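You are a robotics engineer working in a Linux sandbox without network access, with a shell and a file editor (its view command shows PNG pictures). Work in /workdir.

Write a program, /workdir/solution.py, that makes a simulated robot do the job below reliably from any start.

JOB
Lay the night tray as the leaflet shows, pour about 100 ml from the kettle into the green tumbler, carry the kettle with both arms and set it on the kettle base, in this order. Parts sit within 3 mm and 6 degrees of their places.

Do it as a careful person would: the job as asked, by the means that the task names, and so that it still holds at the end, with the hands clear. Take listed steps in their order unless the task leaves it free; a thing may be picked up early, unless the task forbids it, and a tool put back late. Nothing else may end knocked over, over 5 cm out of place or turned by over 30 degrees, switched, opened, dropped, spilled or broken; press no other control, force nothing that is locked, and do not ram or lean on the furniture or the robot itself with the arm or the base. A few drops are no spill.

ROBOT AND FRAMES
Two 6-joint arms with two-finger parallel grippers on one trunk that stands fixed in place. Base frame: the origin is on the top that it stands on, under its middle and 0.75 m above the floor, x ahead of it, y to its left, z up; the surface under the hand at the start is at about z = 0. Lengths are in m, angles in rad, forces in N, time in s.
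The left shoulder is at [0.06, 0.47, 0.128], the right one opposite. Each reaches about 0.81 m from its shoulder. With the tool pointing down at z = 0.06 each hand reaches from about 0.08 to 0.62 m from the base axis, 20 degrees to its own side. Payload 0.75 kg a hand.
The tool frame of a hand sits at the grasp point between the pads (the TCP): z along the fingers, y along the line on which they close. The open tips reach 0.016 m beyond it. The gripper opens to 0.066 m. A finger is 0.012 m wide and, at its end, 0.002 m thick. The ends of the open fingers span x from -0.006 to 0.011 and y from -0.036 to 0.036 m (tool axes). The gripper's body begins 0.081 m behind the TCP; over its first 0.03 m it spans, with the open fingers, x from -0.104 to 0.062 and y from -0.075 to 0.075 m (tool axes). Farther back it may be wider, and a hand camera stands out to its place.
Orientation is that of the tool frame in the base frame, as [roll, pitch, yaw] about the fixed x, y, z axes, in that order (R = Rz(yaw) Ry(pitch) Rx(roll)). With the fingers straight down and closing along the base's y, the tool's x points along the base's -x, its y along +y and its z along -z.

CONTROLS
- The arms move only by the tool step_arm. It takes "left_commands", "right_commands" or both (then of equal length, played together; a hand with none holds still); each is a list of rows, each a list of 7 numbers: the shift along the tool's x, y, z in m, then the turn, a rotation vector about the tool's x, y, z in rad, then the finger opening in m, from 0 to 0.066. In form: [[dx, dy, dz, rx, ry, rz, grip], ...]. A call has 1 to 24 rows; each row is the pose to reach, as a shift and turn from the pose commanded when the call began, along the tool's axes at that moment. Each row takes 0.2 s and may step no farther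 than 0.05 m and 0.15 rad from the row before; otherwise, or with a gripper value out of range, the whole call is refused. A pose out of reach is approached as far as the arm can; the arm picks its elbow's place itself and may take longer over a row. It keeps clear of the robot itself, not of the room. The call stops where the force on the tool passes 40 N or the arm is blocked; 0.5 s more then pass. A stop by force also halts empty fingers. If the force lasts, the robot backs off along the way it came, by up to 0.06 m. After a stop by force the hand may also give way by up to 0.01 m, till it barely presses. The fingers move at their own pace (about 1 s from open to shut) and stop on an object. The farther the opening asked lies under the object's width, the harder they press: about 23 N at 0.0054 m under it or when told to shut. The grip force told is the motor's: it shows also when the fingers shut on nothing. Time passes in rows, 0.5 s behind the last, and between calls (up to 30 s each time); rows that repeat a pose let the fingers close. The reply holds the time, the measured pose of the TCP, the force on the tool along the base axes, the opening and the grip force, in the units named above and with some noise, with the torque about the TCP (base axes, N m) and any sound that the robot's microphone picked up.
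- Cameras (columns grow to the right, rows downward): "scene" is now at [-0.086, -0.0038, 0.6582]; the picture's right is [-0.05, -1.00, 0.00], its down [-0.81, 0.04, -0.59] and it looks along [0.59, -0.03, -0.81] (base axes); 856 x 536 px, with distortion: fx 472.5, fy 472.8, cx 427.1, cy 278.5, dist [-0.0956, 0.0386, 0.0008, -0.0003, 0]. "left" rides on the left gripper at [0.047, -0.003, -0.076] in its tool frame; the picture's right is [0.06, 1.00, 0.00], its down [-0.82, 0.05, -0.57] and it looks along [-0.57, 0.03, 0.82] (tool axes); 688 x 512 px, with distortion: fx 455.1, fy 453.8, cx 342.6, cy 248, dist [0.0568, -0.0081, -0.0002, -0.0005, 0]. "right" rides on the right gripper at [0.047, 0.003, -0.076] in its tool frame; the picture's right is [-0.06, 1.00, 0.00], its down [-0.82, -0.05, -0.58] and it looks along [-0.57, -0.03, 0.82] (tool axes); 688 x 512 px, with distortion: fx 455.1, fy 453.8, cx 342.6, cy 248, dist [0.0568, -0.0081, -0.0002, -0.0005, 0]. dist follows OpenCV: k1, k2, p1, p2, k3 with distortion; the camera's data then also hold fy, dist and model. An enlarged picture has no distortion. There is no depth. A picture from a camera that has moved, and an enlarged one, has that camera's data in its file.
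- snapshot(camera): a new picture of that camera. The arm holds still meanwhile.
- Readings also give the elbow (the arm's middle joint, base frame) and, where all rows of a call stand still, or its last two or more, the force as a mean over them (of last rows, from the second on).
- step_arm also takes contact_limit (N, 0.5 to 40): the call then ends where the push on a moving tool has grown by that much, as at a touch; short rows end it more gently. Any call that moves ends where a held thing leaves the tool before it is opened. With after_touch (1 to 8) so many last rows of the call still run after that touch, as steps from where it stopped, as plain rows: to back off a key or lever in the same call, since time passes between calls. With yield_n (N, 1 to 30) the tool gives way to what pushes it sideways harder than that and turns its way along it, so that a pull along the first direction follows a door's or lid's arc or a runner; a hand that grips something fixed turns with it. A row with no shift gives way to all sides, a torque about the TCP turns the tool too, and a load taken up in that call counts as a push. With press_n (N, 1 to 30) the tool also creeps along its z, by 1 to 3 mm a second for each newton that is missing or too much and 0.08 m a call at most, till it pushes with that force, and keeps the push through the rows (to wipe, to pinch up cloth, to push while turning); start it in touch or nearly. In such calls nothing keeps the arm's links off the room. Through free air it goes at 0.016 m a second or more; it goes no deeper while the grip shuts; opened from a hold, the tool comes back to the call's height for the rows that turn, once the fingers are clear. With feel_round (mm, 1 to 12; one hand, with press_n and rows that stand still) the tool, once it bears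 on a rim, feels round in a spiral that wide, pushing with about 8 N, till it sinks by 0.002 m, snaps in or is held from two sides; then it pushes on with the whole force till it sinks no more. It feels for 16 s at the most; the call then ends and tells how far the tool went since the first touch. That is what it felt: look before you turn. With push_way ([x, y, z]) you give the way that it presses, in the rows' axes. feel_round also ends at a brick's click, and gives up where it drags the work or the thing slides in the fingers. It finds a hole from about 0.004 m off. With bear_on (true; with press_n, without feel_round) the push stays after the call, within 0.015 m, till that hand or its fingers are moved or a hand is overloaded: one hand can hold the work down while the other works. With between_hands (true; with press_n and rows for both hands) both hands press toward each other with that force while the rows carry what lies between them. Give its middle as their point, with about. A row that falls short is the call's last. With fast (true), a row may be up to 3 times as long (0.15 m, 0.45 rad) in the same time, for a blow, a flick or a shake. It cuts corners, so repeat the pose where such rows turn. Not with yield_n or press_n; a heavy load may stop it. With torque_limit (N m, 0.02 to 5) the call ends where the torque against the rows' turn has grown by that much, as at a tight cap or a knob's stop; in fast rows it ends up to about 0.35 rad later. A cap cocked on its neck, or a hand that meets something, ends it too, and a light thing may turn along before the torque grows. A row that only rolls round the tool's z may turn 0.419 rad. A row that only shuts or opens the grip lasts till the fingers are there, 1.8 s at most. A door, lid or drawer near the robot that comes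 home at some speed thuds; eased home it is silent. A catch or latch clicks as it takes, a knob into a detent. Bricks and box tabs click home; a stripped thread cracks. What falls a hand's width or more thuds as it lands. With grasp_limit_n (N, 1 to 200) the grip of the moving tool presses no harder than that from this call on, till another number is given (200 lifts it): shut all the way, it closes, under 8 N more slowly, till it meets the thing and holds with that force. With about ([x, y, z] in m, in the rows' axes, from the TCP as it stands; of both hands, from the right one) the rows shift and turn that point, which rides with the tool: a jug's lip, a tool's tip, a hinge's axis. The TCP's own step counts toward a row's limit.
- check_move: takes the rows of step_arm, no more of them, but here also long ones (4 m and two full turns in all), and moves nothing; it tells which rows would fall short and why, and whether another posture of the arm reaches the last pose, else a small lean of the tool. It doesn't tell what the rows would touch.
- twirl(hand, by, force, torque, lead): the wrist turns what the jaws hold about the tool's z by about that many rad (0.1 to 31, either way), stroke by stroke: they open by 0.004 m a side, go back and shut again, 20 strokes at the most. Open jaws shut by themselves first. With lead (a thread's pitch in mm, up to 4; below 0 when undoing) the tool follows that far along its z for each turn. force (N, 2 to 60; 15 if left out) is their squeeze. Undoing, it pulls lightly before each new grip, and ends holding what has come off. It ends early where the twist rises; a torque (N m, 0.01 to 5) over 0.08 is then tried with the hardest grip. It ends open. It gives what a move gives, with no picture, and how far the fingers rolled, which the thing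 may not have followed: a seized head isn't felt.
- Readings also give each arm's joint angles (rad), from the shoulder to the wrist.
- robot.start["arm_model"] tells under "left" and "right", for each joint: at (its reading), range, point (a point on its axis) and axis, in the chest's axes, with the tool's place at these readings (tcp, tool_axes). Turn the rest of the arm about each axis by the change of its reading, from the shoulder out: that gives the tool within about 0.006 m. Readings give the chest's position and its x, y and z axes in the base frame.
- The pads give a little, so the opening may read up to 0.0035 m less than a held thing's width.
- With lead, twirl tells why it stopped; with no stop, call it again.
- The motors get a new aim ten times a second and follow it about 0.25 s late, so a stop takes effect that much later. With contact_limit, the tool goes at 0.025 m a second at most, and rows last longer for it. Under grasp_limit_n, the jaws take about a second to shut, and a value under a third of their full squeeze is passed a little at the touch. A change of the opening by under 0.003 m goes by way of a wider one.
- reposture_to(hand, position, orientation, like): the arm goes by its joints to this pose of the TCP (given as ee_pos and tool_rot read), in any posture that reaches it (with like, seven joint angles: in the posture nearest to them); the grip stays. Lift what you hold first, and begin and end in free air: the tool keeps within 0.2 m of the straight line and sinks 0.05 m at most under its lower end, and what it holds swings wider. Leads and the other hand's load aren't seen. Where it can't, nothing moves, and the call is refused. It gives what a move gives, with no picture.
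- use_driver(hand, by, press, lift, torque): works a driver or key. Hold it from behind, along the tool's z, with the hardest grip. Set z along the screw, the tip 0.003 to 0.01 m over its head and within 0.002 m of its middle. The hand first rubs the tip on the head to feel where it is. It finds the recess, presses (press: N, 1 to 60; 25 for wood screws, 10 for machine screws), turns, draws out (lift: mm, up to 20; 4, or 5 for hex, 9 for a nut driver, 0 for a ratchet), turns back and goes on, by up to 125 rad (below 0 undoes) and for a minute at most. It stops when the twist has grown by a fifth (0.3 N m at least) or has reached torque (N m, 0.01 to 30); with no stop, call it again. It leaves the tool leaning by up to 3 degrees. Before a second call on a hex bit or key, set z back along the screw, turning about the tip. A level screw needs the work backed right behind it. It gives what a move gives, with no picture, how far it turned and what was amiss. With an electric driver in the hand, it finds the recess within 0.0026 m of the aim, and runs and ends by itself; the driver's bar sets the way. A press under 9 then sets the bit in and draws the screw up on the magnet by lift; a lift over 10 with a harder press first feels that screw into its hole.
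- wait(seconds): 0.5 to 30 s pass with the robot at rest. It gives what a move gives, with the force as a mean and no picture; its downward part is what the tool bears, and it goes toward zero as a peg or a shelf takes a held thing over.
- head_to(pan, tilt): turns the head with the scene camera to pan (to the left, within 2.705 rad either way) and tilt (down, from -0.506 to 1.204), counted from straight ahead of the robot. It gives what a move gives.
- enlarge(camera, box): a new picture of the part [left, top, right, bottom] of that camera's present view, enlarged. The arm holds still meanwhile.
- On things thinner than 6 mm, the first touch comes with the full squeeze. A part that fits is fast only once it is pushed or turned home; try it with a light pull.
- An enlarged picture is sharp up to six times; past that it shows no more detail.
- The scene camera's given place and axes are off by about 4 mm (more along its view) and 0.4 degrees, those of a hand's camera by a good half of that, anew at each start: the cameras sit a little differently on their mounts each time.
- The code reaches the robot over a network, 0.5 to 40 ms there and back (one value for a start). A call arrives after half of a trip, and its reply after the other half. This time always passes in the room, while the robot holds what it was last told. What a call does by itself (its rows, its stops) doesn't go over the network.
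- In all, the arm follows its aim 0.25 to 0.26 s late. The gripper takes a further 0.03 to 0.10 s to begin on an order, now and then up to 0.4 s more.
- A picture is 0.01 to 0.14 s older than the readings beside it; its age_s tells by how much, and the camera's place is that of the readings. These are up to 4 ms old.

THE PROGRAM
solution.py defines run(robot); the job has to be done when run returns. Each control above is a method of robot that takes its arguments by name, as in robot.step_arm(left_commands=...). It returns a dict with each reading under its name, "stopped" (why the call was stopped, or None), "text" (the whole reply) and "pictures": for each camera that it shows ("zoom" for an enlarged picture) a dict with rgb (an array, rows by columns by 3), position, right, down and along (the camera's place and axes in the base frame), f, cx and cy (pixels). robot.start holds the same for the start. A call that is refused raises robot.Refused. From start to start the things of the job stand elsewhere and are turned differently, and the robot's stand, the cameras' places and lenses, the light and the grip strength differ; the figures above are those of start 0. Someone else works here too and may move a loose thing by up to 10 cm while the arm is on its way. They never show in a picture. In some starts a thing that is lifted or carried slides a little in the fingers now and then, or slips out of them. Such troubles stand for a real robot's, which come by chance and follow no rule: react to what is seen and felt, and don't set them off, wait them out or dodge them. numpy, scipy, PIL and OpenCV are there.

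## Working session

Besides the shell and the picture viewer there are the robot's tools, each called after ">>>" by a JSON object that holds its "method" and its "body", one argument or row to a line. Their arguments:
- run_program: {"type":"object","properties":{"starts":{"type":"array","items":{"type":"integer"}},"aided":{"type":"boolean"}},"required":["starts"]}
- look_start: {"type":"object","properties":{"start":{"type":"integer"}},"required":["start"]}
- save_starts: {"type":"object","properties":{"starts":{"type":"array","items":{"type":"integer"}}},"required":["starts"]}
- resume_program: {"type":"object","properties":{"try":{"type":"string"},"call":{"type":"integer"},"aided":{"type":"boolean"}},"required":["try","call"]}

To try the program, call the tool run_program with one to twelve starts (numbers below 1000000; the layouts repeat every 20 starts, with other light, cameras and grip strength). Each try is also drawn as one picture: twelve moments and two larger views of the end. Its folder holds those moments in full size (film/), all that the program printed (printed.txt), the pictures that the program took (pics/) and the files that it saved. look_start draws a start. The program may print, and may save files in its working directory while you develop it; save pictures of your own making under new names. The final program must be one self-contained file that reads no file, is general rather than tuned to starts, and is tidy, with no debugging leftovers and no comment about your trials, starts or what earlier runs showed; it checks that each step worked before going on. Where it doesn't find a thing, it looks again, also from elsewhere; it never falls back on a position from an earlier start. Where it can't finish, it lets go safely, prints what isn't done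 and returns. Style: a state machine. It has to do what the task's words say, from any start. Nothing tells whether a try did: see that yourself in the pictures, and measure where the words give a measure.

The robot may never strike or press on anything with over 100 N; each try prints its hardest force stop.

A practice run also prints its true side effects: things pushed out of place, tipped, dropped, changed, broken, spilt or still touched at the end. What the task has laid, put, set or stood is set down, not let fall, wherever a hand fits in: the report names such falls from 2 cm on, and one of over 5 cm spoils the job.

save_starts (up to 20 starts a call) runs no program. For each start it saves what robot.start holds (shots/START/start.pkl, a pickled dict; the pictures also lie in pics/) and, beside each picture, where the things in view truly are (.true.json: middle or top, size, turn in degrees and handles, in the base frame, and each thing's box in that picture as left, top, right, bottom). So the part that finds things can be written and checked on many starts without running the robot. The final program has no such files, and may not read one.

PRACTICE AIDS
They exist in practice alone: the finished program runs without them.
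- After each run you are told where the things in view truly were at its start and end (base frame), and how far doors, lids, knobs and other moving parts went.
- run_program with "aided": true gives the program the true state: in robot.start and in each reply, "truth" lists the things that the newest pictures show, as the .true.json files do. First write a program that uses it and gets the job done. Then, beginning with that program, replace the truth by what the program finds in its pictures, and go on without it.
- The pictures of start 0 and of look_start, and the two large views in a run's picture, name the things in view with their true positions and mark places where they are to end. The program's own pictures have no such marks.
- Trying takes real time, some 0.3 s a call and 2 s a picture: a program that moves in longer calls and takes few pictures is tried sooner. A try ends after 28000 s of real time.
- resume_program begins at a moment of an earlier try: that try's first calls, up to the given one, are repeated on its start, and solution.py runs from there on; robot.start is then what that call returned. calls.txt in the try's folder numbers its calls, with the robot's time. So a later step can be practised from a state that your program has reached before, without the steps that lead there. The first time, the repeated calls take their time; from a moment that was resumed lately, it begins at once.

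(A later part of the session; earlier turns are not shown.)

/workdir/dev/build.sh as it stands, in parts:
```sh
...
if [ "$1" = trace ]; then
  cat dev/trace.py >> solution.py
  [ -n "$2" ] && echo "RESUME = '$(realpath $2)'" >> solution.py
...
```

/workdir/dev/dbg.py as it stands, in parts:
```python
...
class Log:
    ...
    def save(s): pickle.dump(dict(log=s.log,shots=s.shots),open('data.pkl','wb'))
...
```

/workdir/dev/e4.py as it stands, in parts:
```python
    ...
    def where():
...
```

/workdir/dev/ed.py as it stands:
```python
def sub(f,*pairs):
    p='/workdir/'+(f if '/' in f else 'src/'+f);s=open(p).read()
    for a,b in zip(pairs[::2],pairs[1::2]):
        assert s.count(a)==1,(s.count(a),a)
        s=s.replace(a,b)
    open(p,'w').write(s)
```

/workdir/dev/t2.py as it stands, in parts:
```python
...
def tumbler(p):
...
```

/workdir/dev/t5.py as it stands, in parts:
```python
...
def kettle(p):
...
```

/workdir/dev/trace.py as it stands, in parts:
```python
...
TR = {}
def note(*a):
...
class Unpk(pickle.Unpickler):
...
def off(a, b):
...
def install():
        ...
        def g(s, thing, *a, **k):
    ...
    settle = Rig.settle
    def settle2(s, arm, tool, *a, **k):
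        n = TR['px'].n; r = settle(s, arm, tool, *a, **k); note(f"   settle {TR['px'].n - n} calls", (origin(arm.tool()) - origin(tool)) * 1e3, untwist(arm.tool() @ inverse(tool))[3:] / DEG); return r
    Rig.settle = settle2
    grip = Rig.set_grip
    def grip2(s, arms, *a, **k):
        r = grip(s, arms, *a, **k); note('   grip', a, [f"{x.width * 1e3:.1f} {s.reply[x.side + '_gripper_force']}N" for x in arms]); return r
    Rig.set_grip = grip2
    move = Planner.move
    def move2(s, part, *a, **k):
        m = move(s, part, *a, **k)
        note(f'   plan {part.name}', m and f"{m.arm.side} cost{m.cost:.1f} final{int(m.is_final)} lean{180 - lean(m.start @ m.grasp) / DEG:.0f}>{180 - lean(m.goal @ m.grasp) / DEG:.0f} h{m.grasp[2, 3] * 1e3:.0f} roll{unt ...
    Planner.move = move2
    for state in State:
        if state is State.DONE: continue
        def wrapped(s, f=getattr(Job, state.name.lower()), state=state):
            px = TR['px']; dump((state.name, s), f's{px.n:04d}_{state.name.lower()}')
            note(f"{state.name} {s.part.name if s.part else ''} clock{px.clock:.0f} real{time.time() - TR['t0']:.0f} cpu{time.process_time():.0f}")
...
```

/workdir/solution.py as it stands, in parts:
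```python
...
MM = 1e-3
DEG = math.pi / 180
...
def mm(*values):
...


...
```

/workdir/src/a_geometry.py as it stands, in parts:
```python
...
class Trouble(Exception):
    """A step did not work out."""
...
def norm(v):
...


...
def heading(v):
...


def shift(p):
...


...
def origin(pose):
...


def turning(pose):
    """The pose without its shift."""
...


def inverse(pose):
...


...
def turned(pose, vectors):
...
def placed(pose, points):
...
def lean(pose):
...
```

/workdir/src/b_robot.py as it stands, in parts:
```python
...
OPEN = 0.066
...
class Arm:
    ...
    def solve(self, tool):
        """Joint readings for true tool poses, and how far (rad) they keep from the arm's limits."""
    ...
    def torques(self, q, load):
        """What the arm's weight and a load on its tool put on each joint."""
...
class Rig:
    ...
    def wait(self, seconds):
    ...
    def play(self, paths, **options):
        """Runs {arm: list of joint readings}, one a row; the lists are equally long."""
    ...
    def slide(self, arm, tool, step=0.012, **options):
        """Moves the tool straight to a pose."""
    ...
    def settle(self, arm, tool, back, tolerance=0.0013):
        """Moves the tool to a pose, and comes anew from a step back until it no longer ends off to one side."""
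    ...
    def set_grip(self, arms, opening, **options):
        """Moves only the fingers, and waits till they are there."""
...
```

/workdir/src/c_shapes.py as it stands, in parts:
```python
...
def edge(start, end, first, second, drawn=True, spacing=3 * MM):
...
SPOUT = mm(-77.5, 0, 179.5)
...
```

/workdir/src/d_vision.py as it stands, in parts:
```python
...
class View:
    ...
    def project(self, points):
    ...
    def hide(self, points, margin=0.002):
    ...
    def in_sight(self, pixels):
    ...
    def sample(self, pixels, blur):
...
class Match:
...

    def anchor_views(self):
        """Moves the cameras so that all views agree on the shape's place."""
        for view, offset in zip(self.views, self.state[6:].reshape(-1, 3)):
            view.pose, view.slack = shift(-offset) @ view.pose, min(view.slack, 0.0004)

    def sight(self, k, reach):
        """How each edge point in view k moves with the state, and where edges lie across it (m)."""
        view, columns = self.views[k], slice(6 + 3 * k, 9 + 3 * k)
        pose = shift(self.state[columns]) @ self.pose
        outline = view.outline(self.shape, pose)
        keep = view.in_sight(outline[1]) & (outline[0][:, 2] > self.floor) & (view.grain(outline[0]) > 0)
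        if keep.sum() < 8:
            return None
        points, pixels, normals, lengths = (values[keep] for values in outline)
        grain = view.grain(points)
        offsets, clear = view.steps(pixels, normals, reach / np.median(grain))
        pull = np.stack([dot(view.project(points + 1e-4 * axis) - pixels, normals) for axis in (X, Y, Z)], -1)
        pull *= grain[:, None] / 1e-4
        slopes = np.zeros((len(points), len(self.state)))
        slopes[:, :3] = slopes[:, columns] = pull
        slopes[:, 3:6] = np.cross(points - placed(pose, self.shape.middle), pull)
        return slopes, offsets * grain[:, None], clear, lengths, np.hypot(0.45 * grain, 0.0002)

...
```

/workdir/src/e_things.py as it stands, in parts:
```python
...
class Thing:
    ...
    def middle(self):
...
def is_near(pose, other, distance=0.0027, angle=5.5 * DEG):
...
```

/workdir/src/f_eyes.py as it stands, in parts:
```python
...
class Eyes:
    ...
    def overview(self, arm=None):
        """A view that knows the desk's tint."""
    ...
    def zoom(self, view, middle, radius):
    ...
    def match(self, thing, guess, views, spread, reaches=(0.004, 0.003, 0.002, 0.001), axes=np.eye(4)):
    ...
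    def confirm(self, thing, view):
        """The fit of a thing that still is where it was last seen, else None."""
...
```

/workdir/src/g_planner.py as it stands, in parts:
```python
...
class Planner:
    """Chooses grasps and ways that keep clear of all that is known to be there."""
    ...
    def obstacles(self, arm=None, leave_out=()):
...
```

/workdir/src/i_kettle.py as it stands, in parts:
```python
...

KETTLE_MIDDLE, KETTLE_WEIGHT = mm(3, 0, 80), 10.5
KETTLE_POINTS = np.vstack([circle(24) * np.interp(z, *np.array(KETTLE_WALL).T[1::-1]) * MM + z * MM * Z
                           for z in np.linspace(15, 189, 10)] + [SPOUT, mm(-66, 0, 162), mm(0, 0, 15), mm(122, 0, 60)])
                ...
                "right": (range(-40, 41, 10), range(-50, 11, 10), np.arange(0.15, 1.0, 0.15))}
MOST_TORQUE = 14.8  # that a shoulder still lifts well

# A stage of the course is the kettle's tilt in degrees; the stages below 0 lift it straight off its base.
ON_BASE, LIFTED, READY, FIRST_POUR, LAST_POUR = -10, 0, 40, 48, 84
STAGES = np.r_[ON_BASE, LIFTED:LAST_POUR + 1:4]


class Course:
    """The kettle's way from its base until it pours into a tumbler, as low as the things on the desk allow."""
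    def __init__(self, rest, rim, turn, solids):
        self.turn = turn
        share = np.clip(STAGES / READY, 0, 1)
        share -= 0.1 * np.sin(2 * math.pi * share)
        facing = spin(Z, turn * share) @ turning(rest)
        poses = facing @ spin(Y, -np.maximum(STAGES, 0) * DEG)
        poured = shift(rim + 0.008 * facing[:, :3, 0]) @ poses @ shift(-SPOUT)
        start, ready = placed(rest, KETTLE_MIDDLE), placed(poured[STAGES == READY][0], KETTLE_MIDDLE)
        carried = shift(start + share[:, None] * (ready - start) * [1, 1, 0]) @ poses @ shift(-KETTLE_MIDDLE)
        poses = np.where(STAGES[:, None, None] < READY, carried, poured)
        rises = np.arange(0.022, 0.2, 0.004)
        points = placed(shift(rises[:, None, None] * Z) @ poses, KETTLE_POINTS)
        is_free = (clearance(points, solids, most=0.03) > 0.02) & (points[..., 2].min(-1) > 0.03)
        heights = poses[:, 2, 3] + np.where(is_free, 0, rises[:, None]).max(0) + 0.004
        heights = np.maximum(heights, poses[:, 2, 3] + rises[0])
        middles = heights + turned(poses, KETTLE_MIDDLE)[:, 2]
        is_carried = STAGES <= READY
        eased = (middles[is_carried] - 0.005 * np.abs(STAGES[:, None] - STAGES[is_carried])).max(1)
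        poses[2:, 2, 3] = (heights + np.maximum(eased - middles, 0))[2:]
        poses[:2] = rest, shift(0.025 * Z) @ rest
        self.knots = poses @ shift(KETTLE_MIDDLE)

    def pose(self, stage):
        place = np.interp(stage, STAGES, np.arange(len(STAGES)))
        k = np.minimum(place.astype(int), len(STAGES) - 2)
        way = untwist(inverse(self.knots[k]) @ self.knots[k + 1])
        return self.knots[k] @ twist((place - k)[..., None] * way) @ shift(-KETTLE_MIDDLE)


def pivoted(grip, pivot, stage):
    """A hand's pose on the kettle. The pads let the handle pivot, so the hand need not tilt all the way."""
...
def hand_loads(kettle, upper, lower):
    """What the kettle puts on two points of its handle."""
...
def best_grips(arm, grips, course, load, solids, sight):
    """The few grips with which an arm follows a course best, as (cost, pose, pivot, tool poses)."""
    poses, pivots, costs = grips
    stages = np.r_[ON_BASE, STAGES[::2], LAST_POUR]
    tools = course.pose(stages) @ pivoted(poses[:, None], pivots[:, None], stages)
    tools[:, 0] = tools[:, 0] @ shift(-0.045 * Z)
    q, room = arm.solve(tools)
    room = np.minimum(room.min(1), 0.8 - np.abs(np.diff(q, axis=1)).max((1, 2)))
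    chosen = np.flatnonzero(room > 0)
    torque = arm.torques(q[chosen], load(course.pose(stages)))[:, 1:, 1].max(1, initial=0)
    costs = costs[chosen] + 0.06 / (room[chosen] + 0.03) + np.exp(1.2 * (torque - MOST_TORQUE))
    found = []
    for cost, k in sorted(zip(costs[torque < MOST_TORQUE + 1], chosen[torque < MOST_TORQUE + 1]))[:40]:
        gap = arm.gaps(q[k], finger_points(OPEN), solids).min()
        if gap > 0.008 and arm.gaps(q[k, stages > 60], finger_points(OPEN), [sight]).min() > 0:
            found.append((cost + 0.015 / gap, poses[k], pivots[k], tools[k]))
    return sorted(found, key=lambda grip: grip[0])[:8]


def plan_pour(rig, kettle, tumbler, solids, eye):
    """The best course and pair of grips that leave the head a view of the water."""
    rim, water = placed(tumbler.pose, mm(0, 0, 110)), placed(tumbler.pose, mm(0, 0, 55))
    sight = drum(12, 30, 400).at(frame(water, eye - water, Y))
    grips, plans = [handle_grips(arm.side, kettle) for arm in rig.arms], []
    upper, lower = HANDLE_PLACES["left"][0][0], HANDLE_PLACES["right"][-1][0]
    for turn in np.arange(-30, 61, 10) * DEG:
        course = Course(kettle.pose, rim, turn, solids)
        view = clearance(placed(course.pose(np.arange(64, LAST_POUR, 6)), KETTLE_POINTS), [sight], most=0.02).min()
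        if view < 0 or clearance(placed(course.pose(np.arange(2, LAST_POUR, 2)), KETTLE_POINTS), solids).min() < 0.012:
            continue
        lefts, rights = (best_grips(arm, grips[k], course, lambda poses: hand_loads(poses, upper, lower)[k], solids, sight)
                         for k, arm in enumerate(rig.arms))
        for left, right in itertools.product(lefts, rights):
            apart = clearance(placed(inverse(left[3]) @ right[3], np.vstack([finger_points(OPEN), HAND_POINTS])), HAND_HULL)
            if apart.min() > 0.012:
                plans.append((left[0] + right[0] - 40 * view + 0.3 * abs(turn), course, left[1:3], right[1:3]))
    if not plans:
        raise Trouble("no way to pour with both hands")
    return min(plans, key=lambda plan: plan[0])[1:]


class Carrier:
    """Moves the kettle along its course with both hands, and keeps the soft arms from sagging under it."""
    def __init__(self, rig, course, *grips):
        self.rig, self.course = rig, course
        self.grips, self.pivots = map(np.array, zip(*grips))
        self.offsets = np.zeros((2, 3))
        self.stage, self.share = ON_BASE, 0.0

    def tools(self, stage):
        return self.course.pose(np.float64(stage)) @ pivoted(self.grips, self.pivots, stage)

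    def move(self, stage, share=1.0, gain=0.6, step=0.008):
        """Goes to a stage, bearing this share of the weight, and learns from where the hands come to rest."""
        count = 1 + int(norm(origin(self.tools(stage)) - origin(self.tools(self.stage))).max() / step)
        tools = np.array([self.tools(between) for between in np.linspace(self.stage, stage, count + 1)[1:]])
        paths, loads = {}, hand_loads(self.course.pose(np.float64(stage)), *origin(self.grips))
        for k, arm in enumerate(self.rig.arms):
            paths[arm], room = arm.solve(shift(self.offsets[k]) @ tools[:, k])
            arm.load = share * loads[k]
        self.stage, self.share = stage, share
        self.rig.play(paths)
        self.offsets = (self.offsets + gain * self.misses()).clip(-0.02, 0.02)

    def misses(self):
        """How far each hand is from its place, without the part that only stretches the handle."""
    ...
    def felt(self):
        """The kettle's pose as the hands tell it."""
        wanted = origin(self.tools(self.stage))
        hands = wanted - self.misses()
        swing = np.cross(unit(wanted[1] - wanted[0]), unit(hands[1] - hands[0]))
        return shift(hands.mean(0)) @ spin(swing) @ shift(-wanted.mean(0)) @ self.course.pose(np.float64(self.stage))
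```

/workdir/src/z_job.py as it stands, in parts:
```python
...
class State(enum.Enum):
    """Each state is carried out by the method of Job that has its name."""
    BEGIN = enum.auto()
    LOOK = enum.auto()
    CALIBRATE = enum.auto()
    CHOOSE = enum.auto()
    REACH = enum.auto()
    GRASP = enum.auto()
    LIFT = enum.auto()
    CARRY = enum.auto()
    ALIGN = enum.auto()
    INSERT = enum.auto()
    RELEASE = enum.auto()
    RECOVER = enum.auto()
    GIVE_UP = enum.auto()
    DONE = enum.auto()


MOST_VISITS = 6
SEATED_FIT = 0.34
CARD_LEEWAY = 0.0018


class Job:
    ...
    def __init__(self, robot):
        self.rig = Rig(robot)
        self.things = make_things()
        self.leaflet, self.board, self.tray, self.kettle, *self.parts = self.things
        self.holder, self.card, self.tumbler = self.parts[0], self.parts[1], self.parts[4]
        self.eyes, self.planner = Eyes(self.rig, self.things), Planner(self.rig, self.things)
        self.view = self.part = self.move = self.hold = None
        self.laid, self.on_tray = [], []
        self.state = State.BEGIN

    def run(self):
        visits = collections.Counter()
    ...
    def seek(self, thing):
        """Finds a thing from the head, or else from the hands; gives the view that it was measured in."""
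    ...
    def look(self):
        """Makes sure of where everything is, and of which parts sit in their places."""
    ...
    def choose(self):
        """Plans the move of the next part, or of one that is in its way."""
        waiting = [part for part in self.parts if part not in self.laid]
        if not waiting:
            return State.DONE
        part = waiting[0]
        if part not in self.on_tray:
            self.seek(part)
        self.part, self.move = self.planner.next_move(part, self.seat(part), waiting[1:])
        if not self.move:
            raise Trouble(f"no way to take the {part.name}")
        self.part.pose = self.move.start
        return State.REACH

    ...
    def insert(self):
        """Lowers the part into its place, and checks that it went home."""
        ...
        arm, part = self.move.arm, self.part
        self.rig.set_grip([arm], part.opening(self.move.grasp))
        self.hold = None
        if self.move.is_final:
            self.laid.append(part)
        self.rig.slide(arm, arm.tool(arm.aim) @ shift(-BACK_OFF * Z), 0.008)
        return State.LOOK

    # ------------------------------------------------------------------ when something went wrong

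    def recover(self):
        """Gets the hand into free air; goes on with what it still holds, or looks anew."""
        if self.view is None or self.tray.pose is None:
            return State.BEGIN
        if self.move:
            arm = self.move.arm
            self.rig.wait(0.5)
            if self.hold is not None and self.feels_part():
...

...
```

```bash
cd /workdir; cat > src/j_water.py <<'E'

# ---------------------------------------------------------------------------------- the water

WANTED_ML, LEAST_ML = 100, 88
FLOOR, BORE = 0.009, ([0, 0.11], [0.0232, 0.0266])  # inside the tumbler: its floor, and radius by height
LEVELS = np.arange(-45, 95) * MM  # the first water shows at the near side of the floor, as if it were lower
NO_WATER = LEVELS[0]


def millilitres(level):
    return max(0.0, math.pi * np.interp((FLOOR + level) / 2, *BORE) ** 2 * (level - FLOOR) * 1e6)


class Gauge:
    """Reads the water's level from the head: water makes the green tumbler bluer, up to its surface's far edge."""

    def __init__(self, eyes, overview, tumbler, kettle, level):
        self.eyes, self.overview, self.tumbler, self.kettle = eyes, overview, tumbler, kettle
        angles = heading(origin(tumbler.pose) - origin(overview.pose)) + np.linspace(-45, 45, 41) * DEG
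        arc = np.stack([np.cos(angles), np.sin(angles), 0 * angles], -1)
        self.points = origin(tumbler.pose) + np.interp(LEVELS, *BORE)[:, None, None] * arc + LEVELS[:, None, None] * Z
        self.level_before, self.before = level, None

    def blueness(self):
        """A new picture's blueness on the far wall, as [level, place]; NaN where the wall is hidden."""
        view = self.eyes.zoom(self.overview, self.tumbler.middle(), 0.07)
        view.hide(placed(self.kettle.pose, KETTLE_POINTS))
        pixels = view.project(self.points)
        _, green, blue = np.moveaxis(np.log(view.sample(pixels, 2.0) + 4), -1, 0)
        return np.where(view.in_sight(pixels.reshape(-1, 2)).reshape(green.shape), blue - green, np.nan)

    @staticmethod
    def shows_flow(first, second):
        """Whether two pictures with the kettle at rest differ as only running water makes them."""
        change = np.abs(second - first)[np.isfinite(second - first)]
        if change.size < 0.3 * first.size:
            raise Trouble("the tumbler is out of the head's sight")
        return (change > max(0.06, 14 * np.quantile(change, 0.25))).sum() > 15

    def level(self, blueness):
        wet = np.nan_to_num(np.clip((blueness - self.before) / 0.06, 0, 1) - 0.45).mean(1)
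        above = LEVELS >= self.level_before
        return LEVELS[above][np.cumsum(wet[above]).argmax()]
E
python - <<'E'
import sys;sys.path.insert(0,'dev')
from ed import sub
sub('src/i_kettle.py',
'''MOST_TORQUE = 14.8  # that a shoulder still lifts well
''','''MOST_TORQUE = 16.0  # that a shoulder can still lift
''',
'''ON_BASE, LIFTED, READY, FIRST_POUR, LAST_POUR = -10, 0, 40, 48, 84
STAGES = np.r_[ON_BASE, LIFTED:LAST_POUR + 1:4]
''','''ON_BASE, LIFTED, READY, LAST_POUR = -10, 0, 40, 84
STAGES = np.r_[2 * ON_BASE, LIFTED:LAST_POUR + 1:4]
''',
'''poses[:2] = rest, shift(0.025 * Z) @ rest''','''poses[:2] = shift([-0.025 * Z, 0.025 * Z]) @ rest''',
'''    stages = np.r_[ON_BASE, STAGES[::2], LAST_POUR]
''','''    stages = np.r_[ON_BASE, ON_BASE, STAGES[2::2]]
''',
'''    torque = arm.torques(q[chosen], load(course.pose(stages)))[:, 1:, 1].max(1, initial=0)
    costs = costs[chosen] + 0.06 / (room[chosen] + 0.03) + np.exp(1.2 * (torque - MOST_TORQUE))
    found = []
    for cost, k in sorted(zip(costs[torque < MOST_TORQUE + 1], chosen[torque < MOST_TORQUE + 1]))[:40]:
''','''    torques = arm.torques(q[chosen], load(course.pose(stages)))[..., 1]
    spare = MOST_TORQUE - torques[:, stages > READY].max(1)
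    costs = costs[chosen] + 0.06 / (room[chosen] + 0.03) + 5 * np.exp(-1.2 * spare) + 0.5 * torques[:, 1]
    found = []
    for cost, k in sorted(zip(costs[spare > 0], chosen[spare > 0]))[:40]:
''',
'''        self.stage, self.share = ON_BASE, 0.0

    def tools(self, stage):
        return self.course.pose(np.float64(stage)) @ pivoted(self.grips, self.pivots, stage)

    def move(self, stage, share=1.0, gain=0.6, step=0.008):
        """Goes to a stage, bearing this share of the weight, and learns from where the hands come to rest."""
        count = 1 + int(norm(origin(self.tools(stage)) - origin(self.tools(self.stage))).max() / step)
        tools = np.array([self.tools(between) for between in np.linspace(self.stage, stage, count + 1)[1:]])
        paths, loads = {}, hand_loads(self.course.pose(np.float64(stage)), *origin(self.grips))
        for k, arm in enumerate(self.rig.arms):
            paths[arm], room = arm.solve(shift(self.offsets[k]) @ tools[:, k])
            arm.load = share * loads[k]
        self.stage, self.share = stage, share
        self.rig.play(paths)
        self.offsets = (self.offsets + gain * self.misses()).clip(-0.02, 0.02)
''','''        self.stage = ON_BASE

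    def tools(self, stage):
        return self.course.pose(stage) @ pivoted(self.grips, self.pivots, stage)

    def postures(self, stage):
        tools = shift(self.offsets) @ self.tools(stage)
        return np.array([arm.solve(tool)[0] for arm, tool in zip(self.rig.arms, tools)])

    def holds(self):
        return all(0.02 < arm.width < 0.05 for arm in self.rig.arms)

    def move(self, stage, share=1.0, gain=0.6):
        """Goes to a stage, bearing this share of the weight, and learns from where the hands come to rest."""
        count = 1 + int((np.abs(self.postures(stage) - self.postures(self.stage)) / STRIDES).max())
        path = np.array([self.postures(step) for step in np.linspace(self.stage, stage, count + 1)[1:]])
        for arm, load in zip(self.rig.arms, hand_loads(self.course.pose(stage), *origin(self.grips))):
            arm.load = share * load
        self.stage = stage
        self.rig.play(dict(zip(self.rig.arms, np.swapaxes(path, 0, 1))))
        self.offsets = (self.offsets + gain * self.misses()).clip(-0.02, 0.02)

    def travel(self, stage):
        for step in np.linspace(self.stage, stage, 1 + math.ceil(abs(stage - self.stage) / 5))[1:]:
            self.move(step)

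    def find_stage(self):
        """After a stop: takes the stage that is nearest to where the hands are."""
        hands = [origin(arm.tool()) for arm in self.rig.arms]
        self.stage = min(range(ON_BASE, LAST_POUR), key=lambda stage: norm(origin(self.tools(stage)) - hands).sum())
''',
'''@ self.course.pose(np.float64(self.stage))''','''@ self.course.pose(self.stage)''',
'''        place = np.interp(stage, STAGES, np.arange(len(STAGES)))
''','''        place = np.asarray(np.interp(stage, STAGES, np.arange(len(STAGES))))
''',
'''MOST_TORQUE = 16.0  # that a shoulder can still lift
''','''MOST_TORQUE = 16.0  # that a shoulder can still lift
STRIDES = mm(14, 16, 28, 50, 40, 50)  # how far each joint goes in a row
''')
sub('src/z_job.py',
'''    RELEASE = enum.auto()
''','''    RELEASE = enum.auto()
    REACH_KETTLE = enum.auto()
    GRASP_KETTLE = enum.auto()
    BRING_KETTLE = enum.auto()
    TILT = enum.auto()
    FILL = enum.auto()
    MEASURE = enum.auto()
    RETURN_KETTLE = enum.auto()
    SET_DOWN = enum.auto()
    LET_GO = enum.auto()
''',
'''        self.laid, self.on_tray = [], []
''','''        self.laid, self.on_tray = [], []
        self.carrier = self.gauge = self.base = self.kettle_at_first = None
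        self.is_carrying, self.level, self.dry_stage = False, NO_WATER, READY
''',
'''        if not waiting:
            return State.DONE
''','''        if not waiting:
            return State.DONE if self.kettle_is_home() and self.is_poured() else State.REACH_KETTLE
''',
'''    # ------------------------------------------------------------------ when something went wrong
''','''    # ------------------------------------------------------------------ the kettle

    def is_poured(self):
        return millilitres(self.level) > LEAST_ML

    def kettle_is_home(self):
        """Whether the kettle stands as it stood on its base, however it is turned."""
        view = self.seek(self.kettle)
        pose = self.eyes.match(self.kettle, self.kettle.pose, [view], (0.004, 0.03), (0.006, 0.003, 0.002, 0.001)).pose
        self.kettle_at_first = pose if self.kettle_at_first is None else self.kettle_at_first
        axis = mm(0, 0, 20), mm(0, 0, 190)
        return norm(placed(pose, axis) - placed(self.kettle_at_first, axis)).max() < 0.005

    def match_kettle(self, guess):
        """The kettle's fit in pictures from both hands and from the head."""
        self.kettle.pose = guess
        views = [self.eyes.look(arm) for arm in self.rig.arms]
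        views.append(self.eyes.zoom(self.view, self.kettle.middle(), self.kettle.shape.size + 0.02))
        for view in views:
            view.slack = 0.002
        return self.eyes.match(self.kettle, guess, views, (0.006, 0.05), (0.01, 0.006, 0.004, 0.003, 0.002))

    def check_carry(self):
        """Measures how the kettle hangs in the hands; gives how far its foot or spout was off."""
        if not self.carrier.holds():
            raise Trouble("a hand has lost the kettle")
        felt = self.carrier.felt()
        found = self.match_kettle(felt)
        if found.quality > KETTLE_FIT:
            self.kettle.pose = found.pose
            self.carrier.grips = inverse(found.pose) @ felt @ self.carrier.grips
        point = SPOUT if self.carrier.stage > LIFTED else mm(0, 0, 15)
        return norm((placed(self.kettle.pose, point) - placed(self.carrier.course.pose(self.carrier.stage), point))[:2])

    def reach_kettle(self):
        """Plans the pour, and puts the fingers of both hands round the handle."""
        solids = self.planner.obstacles(None, [self.kettle])
        self.carrier = Carrier(self.rig, *plan_pour(self.rig, self.kettle, self.tumbler, solids, origin(self.view.pose)))
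        for arm, tool in zip(self.rig.arms, self.carrier.tools(ON_BASE)):
            arm.grip = OPEN
            self.travel(arm, arm.solve(tool @ shift(-0.045 * Z))[0])
        found = self.match_kettle(self.kettle.pose)
        if found.quality < KETTLE_FIT or not is_near(found.pose, self.kettle.pose, 0.015, 8 * DEG):
            return State.LOOK
        self.kettle.pose = found.pose
        for k, arm in enumerate(self.rig.arms):
            tool = found.pose_in(k) @ self.carrier.grips[k]
            self.rig.settle(arm, tool @ shift(-0.033 * Z), -0.012 * tool[:3, 2], 0.003)
            self.rig.settle(arm, tool, -0.01 * tool[:3, 2], 0.0025)
        return State.GRASP_KETTLE

    def grasp_kettle(self):
        """Closes both hands, and lifts the kettle a little."""
        carrier = self.carrier
        self.rig.set_grip(self.rig.arms, 0.0)
        found = self.match_kettle(self.kettle.pose)
        if not carrier.holds() or found.quality < KETTLE_FIT:
            return State.LET_GO
        self.base = origin(found.pose) if self.base is None else self.base
        carrier.course = Course(shift(self.base) @ turning(found.pose), placed(self.tumbler.pose, RIM),
                                carrier.course.turn, self.planner.obstacles(None, [self.kettle]))
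        carrier.grips[:, :3, 3] = placed(inverse(found.pose), [origin(arm.tool()) for arm in self.rig.arms])
        carrier.offsets = -carrier.misses()
        self.is_carrying = True
        for stage, share in ((-9, 0.4), (-7.5, 0.8), (-5, 1), (-2, 1), (LIFTED, 1)):
            carrier.move(stage, share, 0.4)
        self.check_carry()
        if self.kettle.pose[2, 3] < self.base[2] + 0.012:
            raise Trouble("the kettle has not come off its base")
        return State.RETURN_KETTLE if self.is_poured() else State.BRING_KETTLE

    def sees_tumbler(self):
        found = self.eyes.confirm(self.tumbler, self.eyes.zoom(self.view, self.tumbler.middle(), 0.09))
        if found:
            self.tumbler.pose = found.pose
        return bool(found)

    def bring_kettle(self):
        """Carries the kettle until its spout is over the tumbler."""
        if not self.sees_tumbler():
            return State.RETURN_KETTLE
        self.carrier.travel(READY)
        for _ in range(3):
            if self.check_carry() < 0.006:
                return State.TILT if self.sees_tumbler() else State.RETURN_KETTLE
            self.carrier.move(READY)
        return State.RETURN_KETTLE

    def tilt_to(self, stage):
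        if stage > LAST_POUR or not self.carrier.holds():
            raise Trouble("the kettle cannot be tilted farther")
        self.carrier.travel(stage)
        self.kettle.pose = self.carrier.felt()

    def tilt(self):
        """Tilts step by step until water runs, and keeps the last picture from before that."""
        self.gauge = Gauge(self.eyes, self.view, self.tumbler, self.kettle, self.level)
        self.gauge.before, self.dry_stage = self.gauge.blueness(), self.carrier.stage
        while True:
            self.tilt_to(self.carrier.stage + np.interp(self.carrier.stage, [44, 66], [4, 1.7]))
            first = self.gauge.blueness()
            self.rig.wait(1.2)
            second = self.gauge.blueness()
            if self.gauge.shows_flow(first, second):
                return State.FILL
            self.gauge.before, self.dry_stage = second, self.carrier.stage

    def fill(self):
        """Keeps a thin stream running until the level is right."""
        clock, level = self.rig.reply["clock"], self.gauge.level(self.gauge.blueness())
        rate = 0.001
        while millilitres(level + rate * STOPPING_TIME) < WANTED_ML:
            if rate < RISING_RATE:
                self.tilt_to(self.carrier.stage + 0.6)
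            self.rig.wait(0.8)
            (clock, level), (earlier, lower) = (self.rig.reply["clock"], self.gauge.level(self.gauge.blueness())), (clock, level)
            rate = np.clip((level - lower) / (clock - earlier), 0, 0.008)
            if self.carrier.stage > self.dry_stage + 6 and level < self.level + 0.005:
                break
        return State.MEASURE

    def measure(self):
        """Tilts back to where the kettle cast the same shadows as before the water ran, and reads the level."""
        highest = self.carrier.stage
        self.carrier.move(self.dry_stage)
        self.tilt_to(self.dry_stage)
        self.rig.wait(2)
        self.level = self.gauge.level(self.gauge.blueness())
        print(f"{millilitres(self.level):.0f} ml are in the tumbler")
        if self.is_poured():
            return State.RETURN_KETTLE
        self.tilt_to(max(self.dry_stage, highest - 4))
        return State.TILT

    def return_kettle(self):
        self.gauge = None
        self.carrier.travel(LIFTED)
        return State.SET_DOWN

    def set_down(self):
        """Centres the kettle over its base and lowers it until the base bears it."""
        carrier = self.carrier
        for _ in range(5):
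            carrier.move(-3)
            if carrier.holds() and self.check_carry() < 0.0015:
                break
        for stage, share, gain in ((-6, 1, 0.5), (-8.5, 1, 0.3), (-10.5, 0.7, 0), (-12, 0.3, 0), (-12.5, 0, 0)):
            carrier.move(stage, share, gain)
        self.check_carry()
        if self.kettle.pose[2, 3] < self.base[2] + 0.004:
            return State.LET_GO
        carrier.travel(LIFTED)
        return State.SET_DOWN

    def let_go(self):
        self.is_carrying = False
        for arm in self.rig.arms:
            arm.load = np.zeros(3)
        self.rig.set_grip(self.rig.arms, OPEN)
        for arm in self.rig.arms:
            self.rig.slide(arm, arm.tool() @ shift(-0.045 * Z), 0.008)
        self.carrier = None
        return State.LOOK

    # ------------------------------------------------------------------ when something went wrong
''',
'''        if self.move:
            arm = self.move.arm
''','''        if self.is_carrying:
            self.carrier.find_stage()
            return State.MEASURE if self.gauge and self.carrier.stage > self.dry_stage else State.RETURN_KETTLE
        if self.carrier:
            return State.LET_GO
        if self.move:
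            arm = self.move.arm
''',
'''SEATED_FIT = 0.34
''','''SEATED_FIT, KETTLE_FIT = 0.34, 0.2
RISING_RATE, STOPPING_TIME = 0.0012, 1.2
''')
sub('src/i_kettle.py','''placed(tumbler.pose, mm(0, 0, 110)), placed(tumbler.pose, mm(0, 0, 55))''','''placed(tumbler.pose, RIM), placed(tumbler.pose, RIM / 2)''',
'''KETTLE_MIDDLE, KETTLE_WEIGHT = mm(3, 0, 80), 10.5''','''KETTLE_MIDDLE, KETTLE_WEIGHT, RIM = mm(3, 0, 80), 10.5, mm(0, 0, 110)''')
sub('src/d_vision.py','''    def anchor_views(self):''','''    def pose_in(self, k):
        """The pose as view k has it."""
        return shift(self.state[6 + 3 * k:9 + 3 * k]) @ self.pose

    def anchor_views(self):''','''        view, columns = self.views[k], slice(6 + 3 * k, 9 + 3 * k)
        pose = shift(self.state[columns]) @ self.pose
''','''        view, pose = self.views[k], self.pose_in(k)
''','''slopes[:, :3] = slopes[:, columns] = pull''','''slopes[:, :3] = slopes[:, 6 + 3 * k:9 + 3 * k] = pull''')
sub('src/i_kettle.py','''self.stage, stage, 1 + math.ceil(abs(stage - self.stage) / 5))[1:]:''','''self.stage, stage, 2 + int(abs(stage - self.stage) / 5))[1:]:''')
sub('dev/trace.py','''    move = Planner.move
''','''    cmove = Carrier.move
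    def cmove2(s, stage, *a, **k):
        n = TR['px'].n; r = cmove(s, stage, *a, **k); rep = s.rig.reply
        tr = [(o['centre'], o['yaw'], o['tilt']) for o in TR['px'].truth or [] if o['name'] == 'kettle']
        note(f"   carry {stage:.1f} felt{lean(s.felt()) / DEG:.1f} t{rep['clock']:.1f} miss", (s.misses() * 1e3).ravel().round(0), 'off', (s.offsets * 1e3).ravel().round(0), 'w', [round(x.width * 1e3, 1) for x in s.rig.arms],
             'F', np.r_[rep['left_contact_force'], rep['right_contact_force']].round(0), tr or ''); return r
    Carrier.move = cmove2
    flow, level, blue = Gauge.shows_flow, Gauge.level, Gauge.blueness
    def flow2(a, b):
        c = np.abs(a - b)[np.isfinite(a - b)]; r = flow(a, b)
        note(f"   flow {r} seen{c.size / a.size:.2f} q25 {np.quantile(c, .25):.4f} n", [int((c > t).sum()) for t in (.04, .06, .08, .12)]); return r
    def level2(s, b):
        r = level(s, b); note(f"   level {r * 1e3:.0f} {millilitres(r):.0f}ml t{TR['px'].clock:.1f}"); return r
    def blue2(s):
        b = blue(s); os.makedirs('bl', exist_ok=True); np.save(f"bl/{TR['px'].n:04d}.npy", b.astype(np.float16)); return b
    Gauge.shows_flow, Gauge.level, Gauge.blueness = staticmethod(flow2), level2, blue2
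    plan = plan_pour
    def plan2(*a):
        r = plan(*a); note(f'   pour turn{r[0].turn / DEG:.0f}', [(g[:3, 3] * 1e3, g[:3, 2] * 10, round(p, 2)) for g, p in r[1:]]); return r
    globals()['plan_pour'] = plan2
    move = Planner.move
''')
E
sed -i 's/^MOST_VISITS = 6/MOST_VISITS = 8/' src/z_job.py; python dev/t10.py 0 3 5 11 18; cat dev/build.sh; dev/build.sh trace; python -c "import solution"
```

```text
0 K[0.48 0.28] T[0.26 0.25] turn10 | l z188 sw10 pv0.15 dn76>12 room0.22 tq13.0,12.8,2.3 gap72 | r z80 sw17 pv-0.90 dn12>16 room0.05 tq15.9,15.5,14.8 gap7  h [98. 50. 22. 22.] top 0.109 2
3 K[0.48 0.18] T[0.27 0.14] turn0 | l z188 sw10 pv0.00 dn76>-0 room0.21 tq15.1,14.9,5.2 gap59 | r z80 sw8 pv-0.60 dn21>51 room0.26 tq14.3,13.9,12.4 gap19  h [110.  62.  30.  22.] top 0.135 3
5 K[0.43 0.13] T[0.21 0.09] turn40 | l z188 sw0 pv0.15 dn70>2 room0.15 tq15.9,15.6,4.9 gap60 | r z100 sw19 pv-0.45 dn13>51 room0.31 tq11.2,10.6,13.6 gap28  h [90. 26. 22. 22.] top 0.1 3
11 K[0.48 0.19] T[0.15 0.15] turn30 | l z188 sw10 pv0.00 dn76>-0 room0.12 tq15.0,14.9,3.4 gap60 | r z80 sw17 pv-0.45 dn12>50 room0.27 tq14.1,13.6,12.7 gap4  h [53. 22. 22. 22.] top 0.115 2
18 K[0.48 0.28] T[0.21 0.24] turn20 | l z188 sw0 pv-0.60 dn90>58 room0.07 tq14.1,14.0,3.1 gap62 | r z80 sw17 pv-0.90 dn12>16 room0.05 tq16.0,15.6,14.8 gap3  h [106.  58.  22.  22.] top 0.117 2
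#!/bin/bash
# build.sh           -> final program
# build.sh trace [state.pkl] [extra.py] -> with logging (and resuming from a saved state)
cd /workdir
cat src/*.py > solution.py
if [ "$1" = trace ]; then
  cat dev/trace.py >> solution.py
  [ -n "$2" ] && echo "RESUME = '$(realpath $2)'" >> solution.py
  [ -n "$3" ] && cat $3 >> solution.py
fi
python -c "compile(open('solution.py').read(),'s','exec')"
```

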